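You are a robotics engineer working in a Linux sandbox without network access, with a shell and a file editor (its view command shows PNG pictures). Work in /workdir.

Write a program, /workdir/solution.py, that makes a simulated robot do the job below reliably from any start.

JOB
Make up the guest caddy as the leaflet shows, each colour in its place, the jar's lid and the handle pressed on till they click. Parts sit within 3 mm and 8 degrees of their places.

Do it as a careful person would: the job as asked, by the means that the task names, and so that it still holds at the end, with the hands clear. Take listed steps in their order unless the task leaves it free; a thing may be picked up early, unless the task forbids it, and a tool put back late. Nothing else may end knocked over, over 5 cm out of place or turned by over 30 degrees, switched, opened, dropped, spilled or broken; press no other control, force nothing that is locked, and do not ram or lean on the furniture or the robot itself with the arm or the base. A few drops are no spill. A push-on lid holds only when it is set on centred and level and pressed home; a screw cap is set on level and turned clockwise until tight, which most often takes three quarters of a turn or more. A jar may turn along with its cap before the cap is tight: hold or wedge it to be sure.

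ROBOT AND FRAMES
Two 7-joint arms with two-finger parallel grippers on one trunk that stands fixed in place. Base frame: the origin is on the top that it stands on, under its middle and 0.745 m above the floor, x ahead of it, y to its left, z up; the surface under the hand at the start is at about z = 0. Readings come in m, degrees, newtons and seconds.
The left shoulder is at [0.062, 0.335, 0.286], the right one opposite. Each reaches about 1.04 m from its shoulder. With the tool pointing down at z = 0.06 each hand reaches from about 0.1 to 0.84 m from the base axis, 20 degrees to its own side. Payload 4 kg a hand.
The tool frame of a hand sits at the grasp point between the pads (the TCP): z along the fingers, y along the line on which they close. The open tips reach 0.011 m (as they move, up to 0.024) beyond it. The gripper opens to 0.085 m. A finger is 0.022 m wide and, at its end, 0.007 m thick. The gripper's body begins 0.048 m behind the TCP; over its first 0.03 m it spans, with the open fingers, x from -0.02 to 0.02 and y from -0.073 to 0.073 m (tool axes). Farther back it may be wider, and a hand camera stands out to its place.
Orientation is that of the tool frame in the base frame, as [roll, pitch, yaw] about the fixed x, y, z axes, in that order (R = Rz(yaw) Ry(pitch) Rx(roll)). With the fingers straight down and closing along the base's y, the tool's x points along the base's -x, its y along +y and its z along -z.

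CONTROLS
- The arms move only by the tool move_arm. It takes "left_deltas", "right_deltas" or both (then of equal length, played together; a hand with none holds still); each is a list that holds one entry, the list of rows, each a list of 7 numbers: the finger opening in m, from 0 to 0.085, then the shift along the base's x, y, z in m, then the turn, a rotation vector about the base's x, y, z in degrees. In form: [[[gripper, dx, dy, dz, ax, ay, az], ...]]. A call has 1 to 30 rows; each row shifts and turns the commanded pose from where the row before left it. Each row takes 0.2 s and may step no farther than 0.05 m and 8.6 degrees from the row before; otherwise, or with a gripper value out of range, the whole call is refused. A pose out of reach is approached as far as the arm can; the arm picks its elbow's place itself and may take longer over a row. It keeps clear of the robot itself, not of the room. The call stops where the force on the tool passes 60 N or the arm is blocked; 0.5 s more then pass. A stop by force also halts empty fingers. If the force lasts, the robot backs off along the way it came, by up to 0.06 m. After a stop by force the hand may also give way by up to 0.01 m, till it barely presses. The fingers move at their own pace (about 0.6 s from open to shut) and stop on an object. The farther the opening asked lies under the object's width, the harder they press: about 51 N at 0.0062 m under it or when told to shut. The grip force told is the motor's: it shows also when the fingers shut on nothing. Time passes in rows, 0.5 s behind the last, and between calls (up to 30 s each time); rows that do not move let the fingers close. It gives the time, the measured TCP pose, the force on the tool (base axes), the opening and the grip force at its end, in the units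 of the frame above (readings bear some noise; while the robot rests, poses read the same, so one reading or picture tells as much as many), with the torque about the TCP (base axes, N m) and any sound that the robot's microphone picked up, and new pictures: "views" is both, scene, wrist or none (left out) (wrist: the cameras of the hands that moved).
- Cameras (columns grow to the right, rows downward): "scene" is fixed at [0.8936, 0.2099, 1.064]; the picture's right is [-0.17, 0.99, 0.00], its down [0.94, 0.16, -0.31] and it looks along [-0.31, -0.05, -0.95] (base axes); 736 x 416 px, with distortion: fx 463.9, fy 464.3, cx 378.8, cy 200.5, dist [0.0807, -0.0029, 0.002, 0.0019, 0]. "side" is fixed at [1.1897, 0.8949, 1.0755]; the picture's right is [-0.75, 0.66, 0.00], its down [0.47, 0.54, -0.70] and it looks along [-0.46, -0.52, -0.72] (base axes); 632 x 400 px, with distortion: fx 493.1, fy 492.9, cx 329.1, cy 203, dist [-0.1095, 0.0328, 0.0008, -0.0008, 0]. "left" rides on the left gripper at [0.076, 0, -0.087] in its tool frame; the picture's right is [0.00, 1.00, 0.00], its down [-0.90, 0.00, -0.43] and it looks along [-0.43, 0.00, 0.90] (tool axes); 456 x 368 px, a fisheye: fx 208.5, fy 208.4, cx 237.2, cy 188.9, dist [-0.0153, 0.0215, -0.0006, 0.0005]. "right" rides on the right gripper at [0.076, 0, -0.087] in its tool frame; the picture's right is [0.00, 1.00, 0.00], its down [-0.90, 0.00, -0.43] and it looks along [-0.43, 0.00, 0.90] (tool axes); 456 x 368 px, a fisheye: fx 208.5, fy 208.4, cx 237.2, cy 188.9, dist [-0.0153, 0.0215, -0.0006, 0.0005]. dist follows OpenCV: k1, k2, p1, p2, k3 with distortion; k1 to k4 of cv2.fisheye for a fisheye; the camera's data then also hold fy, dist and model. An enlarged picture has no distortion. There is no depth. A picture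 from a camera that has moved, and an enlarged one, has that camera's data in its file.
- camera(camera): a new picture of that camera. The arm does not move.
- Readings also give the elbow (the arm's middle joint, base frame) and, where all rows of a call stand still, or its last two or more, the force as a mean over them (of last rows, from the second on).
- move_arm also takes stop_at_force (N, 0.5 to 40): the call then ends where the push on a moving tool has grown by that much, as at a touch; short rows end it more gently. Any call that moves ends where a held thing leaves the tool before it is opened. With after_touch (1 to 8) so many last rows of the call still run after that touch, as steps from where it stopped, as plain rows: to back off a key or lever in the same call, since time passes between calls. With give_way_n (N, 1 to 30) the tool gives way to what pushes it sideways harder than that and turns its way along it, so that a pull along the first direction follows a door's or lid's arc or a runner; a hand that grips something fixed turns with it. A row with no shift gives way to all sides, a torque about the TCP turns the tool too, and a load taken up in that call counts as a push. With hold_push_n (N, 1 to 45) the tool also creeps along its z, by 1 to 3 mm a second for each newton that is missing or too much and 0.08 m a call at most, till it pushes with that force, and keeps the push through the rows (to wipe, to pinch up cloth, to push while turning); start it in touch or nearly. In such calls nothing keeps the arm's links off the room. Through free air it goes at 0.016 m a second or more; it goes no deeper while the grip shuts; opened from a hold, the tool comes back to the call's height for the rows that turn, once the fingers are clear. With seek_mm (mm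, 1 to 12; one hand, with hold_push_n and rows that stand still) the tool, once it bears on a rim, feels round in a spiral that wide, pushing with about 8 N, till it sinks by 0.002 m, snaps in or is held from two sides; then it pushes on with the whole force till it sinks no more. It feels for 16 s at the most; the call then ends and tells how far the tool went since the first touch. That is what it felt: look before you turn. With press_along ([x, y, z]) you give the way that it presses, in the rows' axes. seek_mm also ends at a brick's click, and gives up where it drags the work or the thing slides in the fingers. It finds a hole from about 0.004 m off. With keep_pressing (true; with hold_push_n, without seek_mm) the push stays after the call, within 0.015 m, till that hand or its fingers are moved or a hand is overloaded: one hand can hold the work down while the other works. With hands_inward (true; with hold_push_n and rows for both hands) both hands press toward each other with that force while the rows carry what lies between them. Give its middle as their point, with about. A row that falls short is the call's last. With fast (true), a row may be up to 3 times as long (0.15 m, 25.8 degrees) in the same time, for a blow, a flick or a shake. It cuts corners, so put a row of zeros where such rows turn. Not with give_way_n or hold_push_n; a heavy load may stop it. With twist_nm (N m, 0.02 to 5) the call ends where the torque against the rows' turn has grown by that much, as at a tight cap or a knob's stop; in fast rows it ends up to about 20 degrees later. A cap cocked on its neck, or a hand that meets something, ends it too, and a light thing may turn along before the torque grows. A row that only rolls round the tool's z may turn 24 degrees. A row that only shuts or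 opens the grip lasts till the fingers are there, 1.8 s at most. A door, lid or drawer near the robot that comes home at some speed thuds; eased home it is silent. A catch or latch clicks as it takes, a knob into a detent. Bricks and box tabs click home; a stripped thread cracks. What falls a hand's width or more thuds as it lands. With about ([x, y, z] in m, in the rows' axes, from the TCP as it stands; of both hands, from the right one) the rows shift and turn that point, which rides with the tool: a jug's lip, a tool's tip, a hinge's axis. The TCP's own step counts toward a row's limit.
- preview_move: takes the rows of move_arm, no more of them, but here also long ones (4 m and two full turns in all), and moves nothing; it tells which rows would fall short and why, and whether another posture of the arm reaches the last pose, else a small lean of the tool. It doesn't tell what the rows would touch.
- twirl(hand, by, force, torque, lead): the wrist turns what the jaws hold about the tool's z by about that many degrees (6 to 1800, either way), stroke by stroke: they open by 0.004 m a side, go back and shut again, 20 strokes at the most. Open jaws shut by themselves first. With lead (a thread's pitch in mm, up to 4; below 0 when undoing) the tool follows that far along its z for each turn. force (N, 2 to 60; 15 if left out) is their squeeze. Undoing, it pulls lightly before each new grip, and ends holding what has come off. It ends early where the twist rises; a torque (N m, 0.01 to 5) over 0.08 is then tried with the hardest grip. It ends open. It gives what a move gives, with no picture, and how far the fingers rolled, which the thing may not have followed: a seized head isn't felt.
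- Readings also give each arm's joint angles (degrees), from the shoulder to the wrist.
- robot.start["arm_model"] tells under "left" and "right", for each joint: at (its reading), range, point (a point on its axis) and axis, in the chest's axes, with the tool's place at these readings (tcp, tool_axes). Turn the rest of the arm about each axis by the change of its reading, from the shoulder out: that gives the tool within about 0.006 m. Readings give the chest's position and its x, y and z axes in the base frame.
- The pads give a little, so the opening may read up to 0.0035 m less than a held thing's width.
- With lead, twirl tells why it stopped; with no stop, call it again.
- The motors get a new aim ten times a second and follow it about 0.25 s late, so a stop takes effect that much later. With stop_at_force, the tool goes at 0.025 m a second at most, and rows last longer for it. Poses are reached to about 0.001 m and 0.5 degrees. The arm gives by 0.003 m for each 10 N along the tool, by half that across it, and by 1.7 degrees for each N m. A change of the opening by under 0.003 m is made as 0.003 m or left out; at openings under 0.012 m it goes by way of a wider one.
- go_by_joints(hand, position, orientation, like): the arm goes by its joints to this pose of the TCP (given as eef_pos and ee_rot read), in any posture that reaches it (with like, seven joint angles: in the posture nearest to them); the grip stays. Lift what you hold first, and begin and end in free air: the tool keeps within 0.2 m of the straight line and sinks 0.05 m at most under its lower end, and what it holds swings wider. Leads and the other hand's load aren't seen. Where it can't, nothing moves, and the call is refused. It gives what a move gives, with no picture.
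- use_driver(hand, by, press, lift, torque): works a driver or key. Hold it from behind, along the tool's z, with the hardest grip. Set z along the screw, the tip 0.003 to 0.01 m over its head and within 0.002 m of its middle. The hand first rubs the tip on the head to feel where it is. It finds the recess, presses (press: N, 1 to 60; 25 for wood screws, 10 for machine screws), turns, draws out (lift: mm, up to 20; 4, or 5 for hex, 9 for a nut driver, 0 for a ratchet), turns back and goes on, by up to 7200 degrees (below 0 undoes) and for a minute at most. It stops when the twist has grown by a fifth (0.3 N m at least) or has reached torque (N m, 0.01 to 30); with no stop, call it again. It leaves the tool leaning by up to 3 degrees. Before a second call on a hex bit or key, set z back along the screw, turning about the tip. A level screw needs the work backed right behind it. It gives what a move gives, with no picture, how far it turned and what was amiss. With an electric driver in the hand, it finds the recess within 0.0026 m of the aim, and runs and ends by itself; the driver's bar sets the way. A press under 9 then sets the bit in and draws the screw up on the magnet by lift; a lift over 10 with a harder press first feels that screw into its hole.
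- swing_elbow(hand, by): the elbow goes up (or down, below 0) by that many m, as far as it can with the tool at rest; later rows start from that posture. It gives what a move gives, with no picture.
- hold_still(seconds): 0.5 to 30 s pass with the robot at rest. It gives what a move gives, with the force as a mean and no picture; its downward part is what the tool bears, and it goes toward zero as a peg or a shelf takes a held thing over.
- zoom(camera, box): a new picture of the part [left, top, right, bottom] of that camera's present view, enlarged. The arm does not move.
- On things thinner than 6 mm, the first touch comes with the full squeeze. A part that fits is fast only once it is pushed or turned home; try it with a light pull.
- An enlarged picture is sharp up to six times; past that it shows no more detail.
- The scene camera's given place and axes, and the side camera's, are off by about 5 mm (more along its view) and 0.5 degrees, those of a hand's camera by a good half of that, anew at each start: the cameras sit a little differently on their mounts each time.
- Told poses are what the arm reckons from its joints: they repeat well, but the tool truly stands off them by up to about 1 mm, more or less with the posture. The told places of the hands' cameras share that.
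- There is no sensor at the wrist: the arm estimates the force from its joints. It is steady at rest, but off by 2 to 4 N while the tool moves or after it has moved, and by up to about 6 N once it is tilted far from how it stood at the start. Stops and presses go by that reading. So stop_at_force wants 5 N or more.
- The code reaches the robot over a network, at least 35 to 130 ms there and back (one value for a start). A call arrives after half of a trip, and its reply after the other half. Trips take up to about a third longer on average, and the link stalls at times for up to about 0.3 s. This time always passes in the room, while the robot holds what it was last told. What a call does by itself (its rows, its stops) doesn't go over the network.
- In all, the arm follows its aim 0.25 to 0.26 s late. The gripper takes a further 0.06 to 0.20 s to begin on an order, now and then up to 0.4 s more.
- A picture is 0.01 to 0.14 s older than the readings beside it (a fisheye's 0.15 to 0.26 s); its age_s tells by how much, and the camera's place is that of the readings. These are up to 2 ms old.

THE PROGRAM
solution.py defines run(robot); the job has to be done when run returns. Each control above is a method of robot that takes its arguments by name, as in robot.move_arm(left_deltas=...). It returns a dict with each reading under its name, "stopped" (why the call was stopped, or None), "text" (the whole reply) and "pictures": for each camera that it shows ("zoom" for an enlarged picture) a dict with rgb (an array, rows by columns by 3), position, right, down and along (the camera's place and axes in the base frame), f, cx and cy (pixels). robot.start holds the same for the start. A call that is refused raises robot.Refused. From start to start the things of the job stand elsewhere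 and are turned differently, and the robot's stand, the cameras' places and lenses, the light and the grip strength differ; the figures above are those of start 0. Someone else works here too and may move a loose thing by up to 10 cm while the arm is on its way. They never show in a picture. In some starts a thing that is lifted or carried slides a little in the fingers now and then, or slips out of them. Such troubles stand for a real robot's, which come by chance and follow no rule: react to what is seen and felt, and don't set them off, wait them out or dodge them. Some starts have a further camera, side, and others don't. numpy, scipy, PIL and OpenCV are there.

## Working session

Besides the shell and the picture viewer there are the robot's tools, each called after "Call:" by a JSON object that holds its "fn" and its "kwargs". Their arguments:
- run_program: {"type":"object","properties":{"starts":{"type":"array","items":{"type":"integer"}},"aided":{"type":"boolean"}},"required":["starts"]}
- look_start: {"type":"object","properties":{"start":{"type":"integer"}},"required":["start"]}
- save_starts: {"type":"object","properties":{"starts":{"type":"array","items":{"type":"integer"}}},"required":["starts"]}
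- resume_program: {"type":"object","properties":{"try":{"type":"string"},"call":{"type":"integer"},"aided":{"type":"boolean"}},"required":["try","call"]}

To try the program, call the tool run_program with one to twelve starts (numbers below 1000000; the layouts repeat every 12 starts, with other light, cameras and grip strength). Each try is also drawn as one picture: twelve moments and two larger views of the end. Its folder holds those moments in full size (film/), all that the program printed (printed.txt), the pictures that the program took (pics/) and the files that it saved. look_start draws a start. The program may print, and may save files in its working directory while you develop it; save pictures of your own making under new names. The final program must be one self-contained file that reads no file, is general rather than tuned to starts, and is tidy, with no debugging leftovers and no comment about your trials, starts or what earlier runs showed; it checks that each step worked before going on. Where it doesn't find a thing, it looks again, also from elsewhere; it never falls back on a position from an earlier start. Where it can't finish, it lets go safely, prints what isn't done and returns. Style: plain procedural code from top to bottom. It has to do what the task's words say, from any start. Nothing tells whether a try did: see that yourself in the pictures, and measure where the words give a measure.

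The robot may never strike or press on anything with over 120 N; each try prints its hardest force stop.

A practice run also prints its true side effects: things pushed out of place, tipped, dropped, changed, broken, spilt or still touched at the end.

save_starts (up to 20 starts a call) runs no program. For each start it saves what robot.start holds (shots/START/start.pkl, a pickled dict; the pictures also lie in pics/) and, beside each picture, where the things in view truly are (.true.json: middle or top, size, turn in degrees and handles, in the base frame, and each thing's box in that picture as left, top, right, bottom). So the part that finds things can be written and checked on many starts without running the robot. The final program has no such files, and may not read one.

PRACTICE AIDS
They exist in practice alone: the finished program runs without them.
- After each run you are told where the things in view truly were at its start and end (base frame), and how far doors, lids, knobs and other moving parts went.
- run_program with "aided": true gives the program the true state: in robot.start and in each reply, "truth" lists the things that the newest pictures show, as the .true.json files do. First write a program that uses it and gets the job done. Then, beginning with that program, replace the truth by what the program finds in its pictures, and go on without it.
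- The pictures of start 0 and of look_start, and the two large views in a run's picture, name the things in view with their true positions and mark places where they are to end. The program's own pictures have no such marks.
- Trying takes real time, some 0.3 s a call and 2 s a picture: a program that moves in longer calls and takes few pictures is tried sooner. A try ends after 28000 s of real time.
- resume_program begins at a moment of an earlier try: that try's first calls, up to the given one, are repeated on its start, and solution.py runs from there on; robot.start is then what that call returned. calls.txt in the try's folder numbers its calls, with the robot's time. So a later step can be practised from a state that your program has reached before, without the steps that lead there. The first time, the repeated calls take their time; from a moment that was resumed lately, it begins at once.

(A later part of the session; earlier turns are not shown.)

```bash
cd /workdir && ls runs | tail -12 && wc -l src/*
```

```text
041_start1038
041_start1039
042_start1034
042_start1038
042_start1040
042_start1041
042_start1043
042_start1049
043_start1034
043_start1040
043_start1041
043_start1049
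   298 src/10_shapes.py
   194 src/20_vision.py
   422 src/25_find.py
   333 src/30_motion.py
   456 src/40_plan.py
   203 src/45_look.py
   400 src/50_job.py
  2306 total
```

```bash
cd /workdir && for d in runs/043_*; do echo "== $d"; grep -n "plan \|find_again\|nudg" $d/log.txt | cut -c1-200 | head -20; cat $d/printed.txt | tail -5 | cut -c1-200; done
```

```text
== runs/043_start1034
53:[73] plan long divider place right 0.006 0.019 15.3158
70:[103] find_again long divider 1.025 [106.68  -1.23  -0.18  -0.12  -0.02   0.27]
72:[103] plan long divider place right 0.006 0.019 15.8162
Stopped: stop
Not done: left short divider, right short divider, left bottle block, right bottle block, toothbrush block, soap dish, green bottle, yellow bottle, blue bottle, pink bottle, teal toothbrush, red tooth
== runs/043_start1040
53:[74] plan long divider place left 0.006 0.019 14.9077
69:[103] find_again long divider 1.025 [107.76   0.37   0.35  -0.17   0.54   0.19]
71:[103] plan long divider place left 0.006 0.019 15.5479
Stopped: stop
Not done: left short divider, right short divider, left bottle block, right bottle block, toothbrush block, soap dish, green bottle, yellow bottle, blue bottle, pink bottle, teal toothbrush, red tooth
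== runs/043_start1041
58:[80] plan long divider place left 0.006 0.019 14.9039
75:[107] find_again long divider 1.025 [107.05  -0.1   -0.42  -0.04   0.44   0.  ]
77:[107] plan long divider place left 0.006 0.019 15.5716
Stopped: stop
Not done: left short divider, right short divider, left bottle block, right bottle block, toothbrush block, soap dish, green bottle, yellow bottle, blue bottle, pink bottle, teal toothbrush, red tooth
== runs/043_start1049
53:[73] plan long divider place right 0.006 0.019 15.307
70:[98] find_again long divider 1.025 [108.47  -0.02  -0.28  -0.08  -0.33   0.05]
72:[98] plan long divider place right 0.006 0.019 15.8085
Stopped: stop
Not done: left short divider, right short divider, left bottle block, right bottle block, toothbrush block, soap dish, green bottle, yellow bottle, blue bottle, pink bottle, teal toothbrush, red tooth
```

```bash
cd /workdir && cp -r src dev/src_bak11 && cat dev/w_stress.py && cat dev/mk.sh && cat src/50_job.py
```

```text
import random
RATE = 0.25
RATES = {}
FORCE = {}
_R = SimpleNamespace(armed=None, rng=None, truth=[], n={})
_carry_out = carry_out
def carry_out(plan):
    _R.rng = _R.rng or random.Random(float(state.tray[0, 3]))
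    rate = RATES.get(plan.part.kind, RATE) / (1 + 3 * _R.n.get(plan.part.name, 0))
    _R.armed = (_R.rng.random() < .3 and 'lift' or 'travel') if _R.rng.random() < rate else None
    if FORCE.get(plan.part.name) and plan.purpose == 'place': _R.armed = FORCE[plan.part.name].pop(0)
    try: _carry_out(plan)
    finally: _R.armed = None
def _drop(hand, steps):
    part = load_of(hand); _R.armed = None; _R.n[part.name] = _R.n.get(part.name, 0) + 1
    w = state.opening[hand]; wide = min(OPEN, part.width + .012)
    rows = [[float(w if k < len(steps) - 2 else wide), *map(float, s)] for k, s in enumerate(steps)] + [[float(wide)] + [0.] * 6]
    ask('move_arm', **{hand + '_deltas': [rows[-30:]]}, views='none'); pause(hand); pause(hand); note('DROP', part.name)
    return 'the held thing left the tool'
_follow, _draw = follow, draw
def follow(hand, poses):
    if _R.armed == 'travel' and load_of(hand):
        path = list(accumulate(spaced([tool_pose(hand), *poses]), stepped, initial=tool_pose(hand)))
        k = _R.rng.randint(2, len(path)); j = max(1, k - 8)
        if j > 1 and _follow(hand, path[1:j]): return state.now['stopped']
        return _drop(hand, spaced([tool_pose(hand), *path[j:k]]))
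    return _follow(hand, poses)
def draw(hand, shift):
    if isinstance(_R.armed, tuple) and load_of(hand):
        _draw(hand, shift); _draw(hand, state.tray[:3, :3] @ np.array(_R.armed))
        return _drop(hand, np.zeros((2, 6)))
    if _R.armed == 'lift' and load_of(hand):
        return _drop(hand, np.tile(np.r_[shift, 0, 0, 0] / 6, (6, 1)))
    return _draw(hand, shift)
_ask = ask
_NAMES = {'green': 'shampoo', 'yellow': 'conditioner', 'blue': 'body wash', 'pink': 'lotion', 'orange': 'bath cap', 'teal': 'travel tooth', 'red': 'travel tooth', 'lavender': 'lavender', 'slate': 'toothbrush block'}
def ask(control, **k):
    _ask(control, **k)
    if control in ('zoom', 'camera') and state.now.get('truth'): _R.truth = (_R.truth + list(state.now['truth']))[-80:]
_find_again = find_again
def find_again(part):
    _R.truth = []
    _find_again(part)
    key = _NAMES.get(part.colour) or ('nail' if part.kind == 'carton' else part.kind)
    seen = {(tuple(t.get('centre', ())), t.get('tilt'), t.get('yaw')) for t in _R.truth if key in t['name']}
    if part.pose is not None: seen = sorted(seen, key=lambda t: np.linalg.norm(t[0] - middle_of(part)))[:1]
    for c, tilt, yaw in seen: note('   TRUE', part.name, carry(inverse(state.tray), c) / MM, 'tilt', tilt, part.pose is not None and ('tilt', round(tilt_of(part.pose)), 'miss', ((middle_of(part) - c) / MM).round(1)))
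_step2 = do_step
def do_step(part):
    if part.host and not part.host.done or getattr(part, 'gave_up', 0): return
    try: _step2(part)
    except Stuck as e:
        if str(e) == 'stop': raise
        note('FAILED', part.name, e); print('FAILED', e); part.gave_up = 1
        pickle.dump({k: v for k, v in vars(state).items() if k not in ('robot', 'now')}, open(f'failed_{state.parts.index(part):02d}.pkl', 'wb'))
        if 'divider' in part.kind: raise
#!/bin/bash
# mk.sh [python statements appended]; env W = extra wrappers
cd /workdir; python3 dev/build.py log $W; for a in "$@"; do echo "$a" >> solution.py; done; python3 dev/names.py solution.py


# ---------------------------------------------------------------- taking and putting

# How far the jaws are told to close under the width of the parts that bear no hard grip (mm).
SQUEEZE = {"soap": 2, "bottle": 3.5}
# How far above its place a part's underside is when it is just clear of what takes it (mm).
ENTRY = {"long divider": 26, "short divider": 34, "bottle block": 34, "brush block": 34, "dish": 34, "bottle": 44,
         "brush": 44, "jar": 44, "lid": 8, "soap": 6, "carton": 70, "handle": 28}
# How far under its place a part is told to go, where that differs from a light touch (mm).
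BEYOND = {"handle": 8, "lid": 0.3, "carton": -0.6}
CLICKS = ("lid", "handle")
TRIES = 24


def overhang(part, tool, opening):
    """How far the part reaches up between the fingers, from their tips."""
    return tip_of(opening) - carry(inverse(tool) @ part.pose, frame_points(SHAPES[part.kind]))[:, 2].min()


def feels(hand, part):
    return width_of(hand) > 2.5 * MM and state.now[hand + "_finger_force"] > (0.8 if part.kind == "carton" else 3)


def close_on(hand, part, width):
    """Shuts the jaws on the part, and farther if it is not felt. Returns whether it is felt.

    A carton would give under the jaws' full drive. They close on it a little farther each time, till it is just held.
    """
    frail = part.kind == "carton"
    for under in np.arange(0.7, 4, 0.15) if frail else SQUEEZE.get(part.kind, 7) + np.arange(0, width / MM, 6):
        if frail:
            set_opening(hand, width + 4 * MM)
        set_opening(hand, width - under * MM)
        note('grip', width_of(hand) / MM, state.now[hand + '_finger_force'], under)
        if feels(hand, part) and state.now[hand + "_finger_force"] > 2.3:
            return True
    return False


def grip(plan):
    """Measures the part from close by and shuts the jaws on it. Returns whether the hand has it."""
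    hand, part = plan.hand, plan.part
    use(hand)
    planned = part.pose @ plan.grasp
    over = overhang(part, planned, plan.width)
    state.opening[hand] = plan.opening
    travel(hand, backed(planned, over + 0.035))
    pause(hand)
    moved = not part.hand and notice_moves(part)
    doubts = (6, 6, 3, 1.5, 1.5, 25 if part.kind == "brush" else 4), (25, 25, 4, 3, 3, 20)
    if not (look_at_offered(part) if part.hand else look_closely(part, *doubts)):
        return False
    if part.stand is not None and np.linalg.norm((part.pose - part.stand)[:3, 3]) < 0.006 and tilt_of(part.pose) < 3:
        part.stand = frame(*part.pose[:2, 3], MAT_Z, yaw_of(part.pose))
    grasp = part.pose @ plan.grasp
    if moved or np.abs(step_between(planned, grasp) / (4 * MM, 4 * MM, 4 * MM, 4, 4, 4)).max() > 1:
        return False
    follow(hand, [backed(grasp, over + 0.008)])
    if not settle(hand, backed(grasp, over + 0.008), 0.4):
        part.failed.append((hand, grasp))
        return False
    creep(hand, grasp[:3, 3] - tool_pose(hand)[:3, 3], 7)
    miss = step_between(np.eye(4), inverse(grasp) @ tool_pose(hand))
    felt = miss[2] > -2.5 * MM and close_on(hand, part, plan.width)
    if not felt or plan.purpose != "salvage" and not -4.5 * MM < width_of(hand) - plan.width < 1.5 * MM:
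        part.failed.append((hand, grasp))
        set_opening(hand, plan.opening)
        draw(hand, -(over + 0.02) * grasp[:3, 2])
        part.sure = False
        return False
    part.hand, part.width = hand, width_of(hand) if plan.purpose == "salvage" else plan.width
    part.in_hand = inverse(plan.grasp @ stepped(np.eye(4), miss * (1, 0, 1, 0, 1, 0)))
    part.pose = tool_pose(hand) @ part.in_hand
    return True


def still_held(part):
    """Whether the hand still has the part; if not, it is taken to lie somewhere under the hand."""
    if part.hand and not feels(part.hand, part):
        part.pose, part.hand, part.sure = tool_pose(part.hand) @ part.in_hand, None, False
        note('LOST', part.name, step_between(np.eye(4), inverse(state.tray) @ part.pose) / (MM, MM, MM, 1, 1, 1))
    return part.hand is not None


def let_go(part, slide=0.0):
    """Opens the jaws, draws the hand off the part and measures where that has come to stand."""
    hand, tool = part.hand, tool_pose(part.hand)
    part.pose, part.hand = raised(tool @ part.in_hand, -slide), None
    set_opening(hand, release_opening(part.width))
    draw(hand, -(overhang(part, tool, part.width) + slide + 0.03) * tool[:3, 2])
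    pause(hand)
    look_after(part, (1.2, 1.2, 1.2, 1, 1, 1), (4, 4, 8, 3, 3, 4))


def put(plan):
    """Brings the held part over the plan's goal, lines it up by sight and lowers it. It stays in the hand if that fails."""
    hand, part, goal, final = plan.hand, plan.part, plan.goal, plan.purpose == "place"
    turn = inverse(goal_of(part)) @ goal
    entry = ENTRY[part.kind] * MM if final else 0.03 if part.stand is not None else 0.008
    travel(hand, raised(goal @ inverse(part.in_hand), entry + 0.022))
    for attempt in range(3):
        pause(hand)
        if not still_held(part) or measure_in_hand(part) > 14:
            return
        if final:
            measure_hosts(part)
            goal = (np.eye(4) if attempt else centring(part)) @ goal_of(part) @ turn
        tool = goal @ inverse(part.in_hand)
        slide = plan.slide and max(0, (goal @ plan.grasp - tool)[2, 3] + plan.slide)
        beyond = BEYOND.get(part.kind, max(0, 1.8 - slide / MM)) * MM - slide
        if not settle(hand, raised(tool, entry + 0.008), 0.25 if entry > 0.01 or final else 0.8):
            part.failed.append((hand, tool))
            return
        creep(hand, -UP * (tool_pose(hand)[2, 3] - tool[2, 3] + beyond), 7 if final else 5)
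        short = tool_pose(hand)[2, 3] - tool[2, 3] - slide
        if final and "divider" in part.kind and 0.8 * MM < short < 16.3 * MM:
            note('put', part.name, 'short', short / MM)
            creep(hand, -UP * (short + 5 * MM), 16)
            short = np.clip(tool_pose(hand)[2, 3] - tool[2, 3], -MM, 0)
        note('put', part.name, 'short', short / MM, 'slide', slide / MM, 'off', step_between(tool, tool_pose(hand)) / (MM, MM, MM, 1, 1, 1), state.now[hand + '_force'])
        if not still_held(part):
            return
        if -6 * MM < short < (9 if part.kind in CLICKS or attempt or not final else 5) * MM:
            return let_go(part, slide)
        draw(hand, UP * (entry + 0.015 - slide - short))


def put_aside(part):
    """Gets the held part out of the hand: upright on a rest if it can, else as it hangs, down onto free mat."""
    hand = part.hand
    for _ in range(2):
        way = SimpleNamespace(part=part, pose=tool_pose(hand) @ part.in_hand, hand=hand, grasp=inverse(part.in_hand),
                              width=part.width, rank=0, taking=10)
        plan = first_plan(rest_plan([way], rest) for rest in rests(part))
        if plan:
            put(plan)
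        if not part.hand:
            return
    tools = [pointing_down(*spot_[:2, 3], 0.16, bearing(hand, spot_[:3, 3]) - 180) for spot_ in free_spots(part)]
    tools = [tool for tool in tools if reaches(hand, tool)]
    if tools:
        travel(hand, tools[0])
    creep(hand, -UP * min(0.3, tool_pose(hand)[2, 3] - MAT_Z - tip_of(part.width) - 2 * MM), 5)
    let_go(part)


def hand_over(part, inward):
    """Holds the part out upright for the other hand, which takes it from above. Returns that hand's plan, or None."""
    giver, taker = part.hand, other_hand(part.hand)
    pause(giver)
    measure_in_hand(part)
    way = offering_way(giver, part, inverse(part.in_hand), inward)
    if not way:
        return None
    travel(giver, way[0])
    follow(giver, way[1:])
    pause(giver)
    if still_held(part):
        measure_in_hand(part)
        part.pose = tool_pose(giver) @ part.in_hand
    for _ in range(4):
        if not still_held(part):
            break
        use(taker)
        plan = taking_over_plan(part)
        note('plan over', plan and (plan.purpose, plan.merit, plan.grasp[:3, 3]))
        if plan and grip(plan):
            set_opening(giver, width_of(giver) + 0.02)
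            draw(giver, -0.05 * way[-1][:3, 2])
            backs = np.linspace((0, 0.1, 0), (0, 0.2, 0.06), len(way)) * (1, np.sign(SHOULDER[giver][1]), 1)
            follow(giver, [frame(*back) @ pose for back, pose in zip(backs, way[::-1])])
            state.working = giver
            use(taker)
            return plan
        part.in_hand = inverse(tool_pose(giver)) @ part.pose
    if state.working == taker:
        travel(taker, parking_pose(taker))
    state.working = giver
    follow(giver, way[::-1])
    return None


def nudge(plan):
    """Sets the shut fingers down behind the plan's part and pushes it along."""
    hand = plan.hand
    use(hand)
    state.opening[hand] = 0
    travel(hand, raised(plan.tool, 0.05))
    settle(hand, raised(plan.tool, 0.04), 0.6)
    creep(hand, plan.tool[:3, 3] - tool_pose(hand)[:3, 3], 6)
    if at_pose(hand, plan.tool, 2.5):
        creep(hand, plan.push, 8)
        draw(hand, -0.06 * plan.push)
        plan.part.pose = plan.goal
    draw(hand, 0.07 * UP)
    plan.part.sure = False


def carry_out(plan):
    """Takes the plan's part and puts it where the plan says. The hand is empty afterward."""
    part = plan.part
    if plan.purpose == "nudge":
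        return nudge(plan)
    if not grip(plan):
        return
    state.clicks = 0
    part.visited.append(part.pose)
    draw(plan.hand, 0.04 * UP)
    if still_held(part) and plan.purpose == "offer":
        plan = hand_over(part, plan.inward)
    if still_held(part) and plan:
        put(plan)
    if still_held(part):
        put_aside(part)


def press_home(part):
    """Presses on the part's middle with shut fingers, harder and harder, till it clicks or bottoms out.

    The arm yields outward as it pushes, so each step takes that back, and it leaves the way it came.
    Returns how far above its place the part was felt to stand at the end.
    """
    hand = state.working
    height = sum(bounds(SHAPES[part.kind]))[2]
    top = carry(part.pose, (0, 0, height))
    tool = pointing_down(*top[:2], top[2] + tip_of(0), yaw_of(tool_pose(hand)))
    state.opening[hand] = 0
    follow(hand, [raised(tool, 0.03)])
    pause(hand)
    settle(hand, raised(tool, 0.008), 0.5)
    idle = np.array(state.now[hand + "_force"])
    creep(hand, -0.012 * UP, 5)
    outward = np.array([np.cos(bearing(hand, top) * DEG), np.sin(bearing(hand, top) * DEG)])
    steps = []
    while len(steps) < 22:
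        force = state.now[hand + "_force"] - idle
        note('press', force, step_between(tool, tool_pose(hand)) / (MM, MM, MM, 1, 1, 1), state.clicks)
        if force[2] > (30 if part.kind not in CLICKS else 8 if state.clicks else 52):
            break
        back = top[:2] - tool_pose(hand)[:2, 3] + 0.15 * MM * force[:2] - 0.8 * MM * outward
        steps.append(np.r_[np.clip(back, -2.5 * MM, 2.5 * MM), -2.2 * MM, 0, 0, 0])
        if send(hand, [steps[-1], np.zeros(6)]):
            break
    proud = carry(tool_pose(hand), (0, 0, tip_of(0)))[2] - height - goal_of(part)[2, 3]
    note('felt proud', proud / MM)
    send(hand, [-step for step in steps[::-1]] + [np.r_[0.005 * UP, 0, 0, 0]] * 5)
    set_opening(hand, OPEN)
    return proud


def seat(part, attempt):
    """Presses home a part that sits at its place and needs it. Returns whether the part is now as it should be."""
    if part.kind in CLICKS or "divider" in part.kind:
        if not in_place(part, 8 if part.kind in CLICKS else 16, 3.2):
            return False
        proud = press_home(part)
        if state.clicks if part.kind in CLICKS else proud < 2 * MM:
            return True
        look_after(part, (3, 3, 4, 2, 2, 1), (3, 3, 16, 4, 4, 1))
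        return False
    if part.kind == "soap":
        return in_place(part, 5, 3.5) and off_centre(part) < 1.4 + 0.2 * attempt and in_place(part, 5, 3)
    return in_place(part, 5)


def do_step(part):
    """Puts one part in its place; where it takes that, by way of a rest or after clearing a neighbour."""
    baffled = 0
    for attempt in range(TRIES):
        for other in state.parts:
            if not other.sure or other is part and part.pose is None:
                find_again(other)
        if part.pose is None:
            raise Stuck(f"the {part.name} was not found")
        if not seat(part, attempt):
            if not part.sure:
                continue
            plan = next_plan(part)
            if not plan:
                baffled += 1
                if baffled > 3:
                    raise Stuck(f"there is no way to take the {part.name}")
                part.failed, part.sure = [], False
                continue
            note('plan', plan.part.name, plan.purpose, plan.hand, *map(vars(plan).get, ('width', 'opening', 'merit')))
            carry_out(plan)
            continue
        goal = goal_of(part)
        askew = 0 if part.kind in ROUND else (yaw_of(part.pose) - yaw_of(goal) + 90) % 180 - 90
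        note('PLACE', part.name, True, step_between(goal, part.pose)[:3] / MM, 'in tray', (inverse(state.tray) @ part.pose)[:3, 3] / MM)
        part.pose = frame(*part.pose[:2, 3], goal[2, 3], yaw_of(goal) + askew)
        part.done = part.sure = True
        return
    raise Stuck(f"the {part.name} does not go into its place")


# ---------------------------------------------------------------- the job

def list_parts():
    """The parts in the leaflet's order, each with its place in the tray or in the part that takes it."""
    parts = {}
    for name, kind, colour, host, x, y, z, yaw in (
            ("long divider", "long divider", "pine", None, 0, 0, FLOOR, 0),
            ("left short divider", "short divider", "pine", None, 0, -33, FLOOR, 90),
            ("right short divider", "short divider", "pine", None, 0, 33, FLOOR, 90),
            ("left bottle block", "bottle block", "brown", None, -33.5, -78.5, FLOOR, 0),
            ("right bottle block", "bottle block", "brown", None, -33.5, 78.5, FLOOR, 0),
            ("toothbrush block", "brush block", "slate", None, -33.5, 0, FLOOR, 0),
            ("soap dish", "dish", "white", None, 33.5, -78.5, FLOOR, 0),
            ("green bottle", "bottle", "green", "left bottle block", 0, -20.55, 0, 0),
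            ("yellow bottle", "bottle", "yellow", "left bottle block", 0, 20.55, 0, 0),
            ("blue bottle", "bottle", "blue", "right bottle block", 0, -20.55, 0, 0),
            ("pink bottle", "bottle", "pink", "right bottle block", 0, 20.55, 0, 0),
            ("teal toothbrush", "brush", "teal", "toothbrush block", 0, -15, 0, 0),
            ("red toothbrush", "brush", "red", "toothbrush block", 0, 15, 0, 0),
            ("jar", "jar", "mint", None, 33.5, 0, FLOOR, 0),
            ("soap", "soap", "lavender", "soap dish", 0, 0, 38, 0),
            ("jar's lid", "lid", "bamboo", "jar", 0, 0, 52.3, 0),
            ("orange carton", "carton", "orange", None, 33.5, 57.8, FLOOR, 0),
            ("white carton", "carton", "white", None, 33.5, 99.2, FLOOR, 0),
            ("handle", "handle", "bamboo", None, 0, 0, 8, 0)):
        parts[name] = SimpleNamespace(name=name, kind=kind, colour=colour, host=parts.get(host), pose=None, stand=None,
                                      hand=None, sure=True, done=False, failed=[], visited=[],
                                      place=frame(x * MM, y * MM, z * MM, yaw))
    return list(parts.values())


def begin(robot):
    state.robot, state.now, state.working, state.clicks = robot, dict(robot.start), None, 0
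    state.opening = {hand: OPEN for hand in HANDS}
    state.mount = {camera: np.eye(4) for camera in robot.start["pictures"]}
    state.seat = {hand: inverse(tool_pose(hand)) @ told_pose(robot.start["pictures"][hand]) for hand in HANDS}
    state.mat_tints, state.least_height, state.drag = {}, 0.16, np.eye(4)
    state.parts = list_parts()


def survey():
    """Parks the hands, finds the tray, trues the cameras on it and finds the parts."""
    for hand in HANDS:
        unwind(hand)
    state.tray = spot_tray(look("scene"))[0]
    seen = see_tray("scene")[0]
    state.tray = frame(*seen[:2, 3], MAT_Z, yaw_of(seen))
    for hand in HANDS[::-1]:
        use(hand)
        if not any(true_hand_camera(hand) for _ in range(3)):
            raise Stuck("the tray was not found")
    use(None)
    if not any(true_fixed_camera("scene") for _ in range(3)):
        raise Stuck("the scene camera does not show the tray")
    views = far_views(*TABLE)
    for part in state.parts[-1:] + state.parts[:-1]:
        mark, pose = search(part, views, *TABLE)
        part.pose = pose if mark > SEEN else None
        note('found', part.name, mark, part.pose is not None and (inverse(state.tray) @ part.pose)[:3, 3] / MM)
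    for part in state.parts:
        if part.pose is None:
            find_again(part)
    for kind in ("short divider", "bottle block"):
        first, second = [part for part in state.parts if part.kind == kind]
        if first.pose is not None and second.pose is not None and (inverse(state.tray) @ (first.pose - second.pose))[1, 3] > 0:
            first.pose, second.pose = second.pose, first.pose
    for part in state.parts:
        if part.kind in STANDS and part.pose is not None and tilt_of(part.pose) < 10:
            part.stand = frame(*part.pose[:2, 3], MAT_Z, yaw_of(part.pose))
    state.least_height = MAT_Z + 0.02


def look_over():
    """Looks again at the parts that a knock could have shifted in their places, and marks those to be done again."""
    for part in state.parts:
        if part.done and part.kind in ("brush", "soap", "carton"):
            if not look_closely(part, (2, 2, 2, 2, 2, 3), (6, 6, 6, 8, 8, 20)):
                find_again(part)
            part.done = in_place(part, 5, 3.2)
            note('over', part.name, part.done)


def run(robot):
    begin(robot)
    try:
        survey()
        for part in state.parts[:-1]:
            do_step(part)
        use(placing_hand(state.parts[-1]))
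        view_from_above(state.tray[:3, 3], 0.15, -180, 0.03)
        look_over()
        for part in state.parts:
            if not part.done:
                do_step(part)
    except (Stuck, robot.Refused) as trouble:
        print("Stopped:", trouble)
        print("Not done:", ", ".join(part.name for part in state.parts if not part.done))
    for part in filter(None, map(load_of, HANDS)):
        with suppress(Stuck, robot.Refused):
            use(part.hand)
            put_aside(part)
    with suppress(Stuck, robot.Refused):
        use(None)
```

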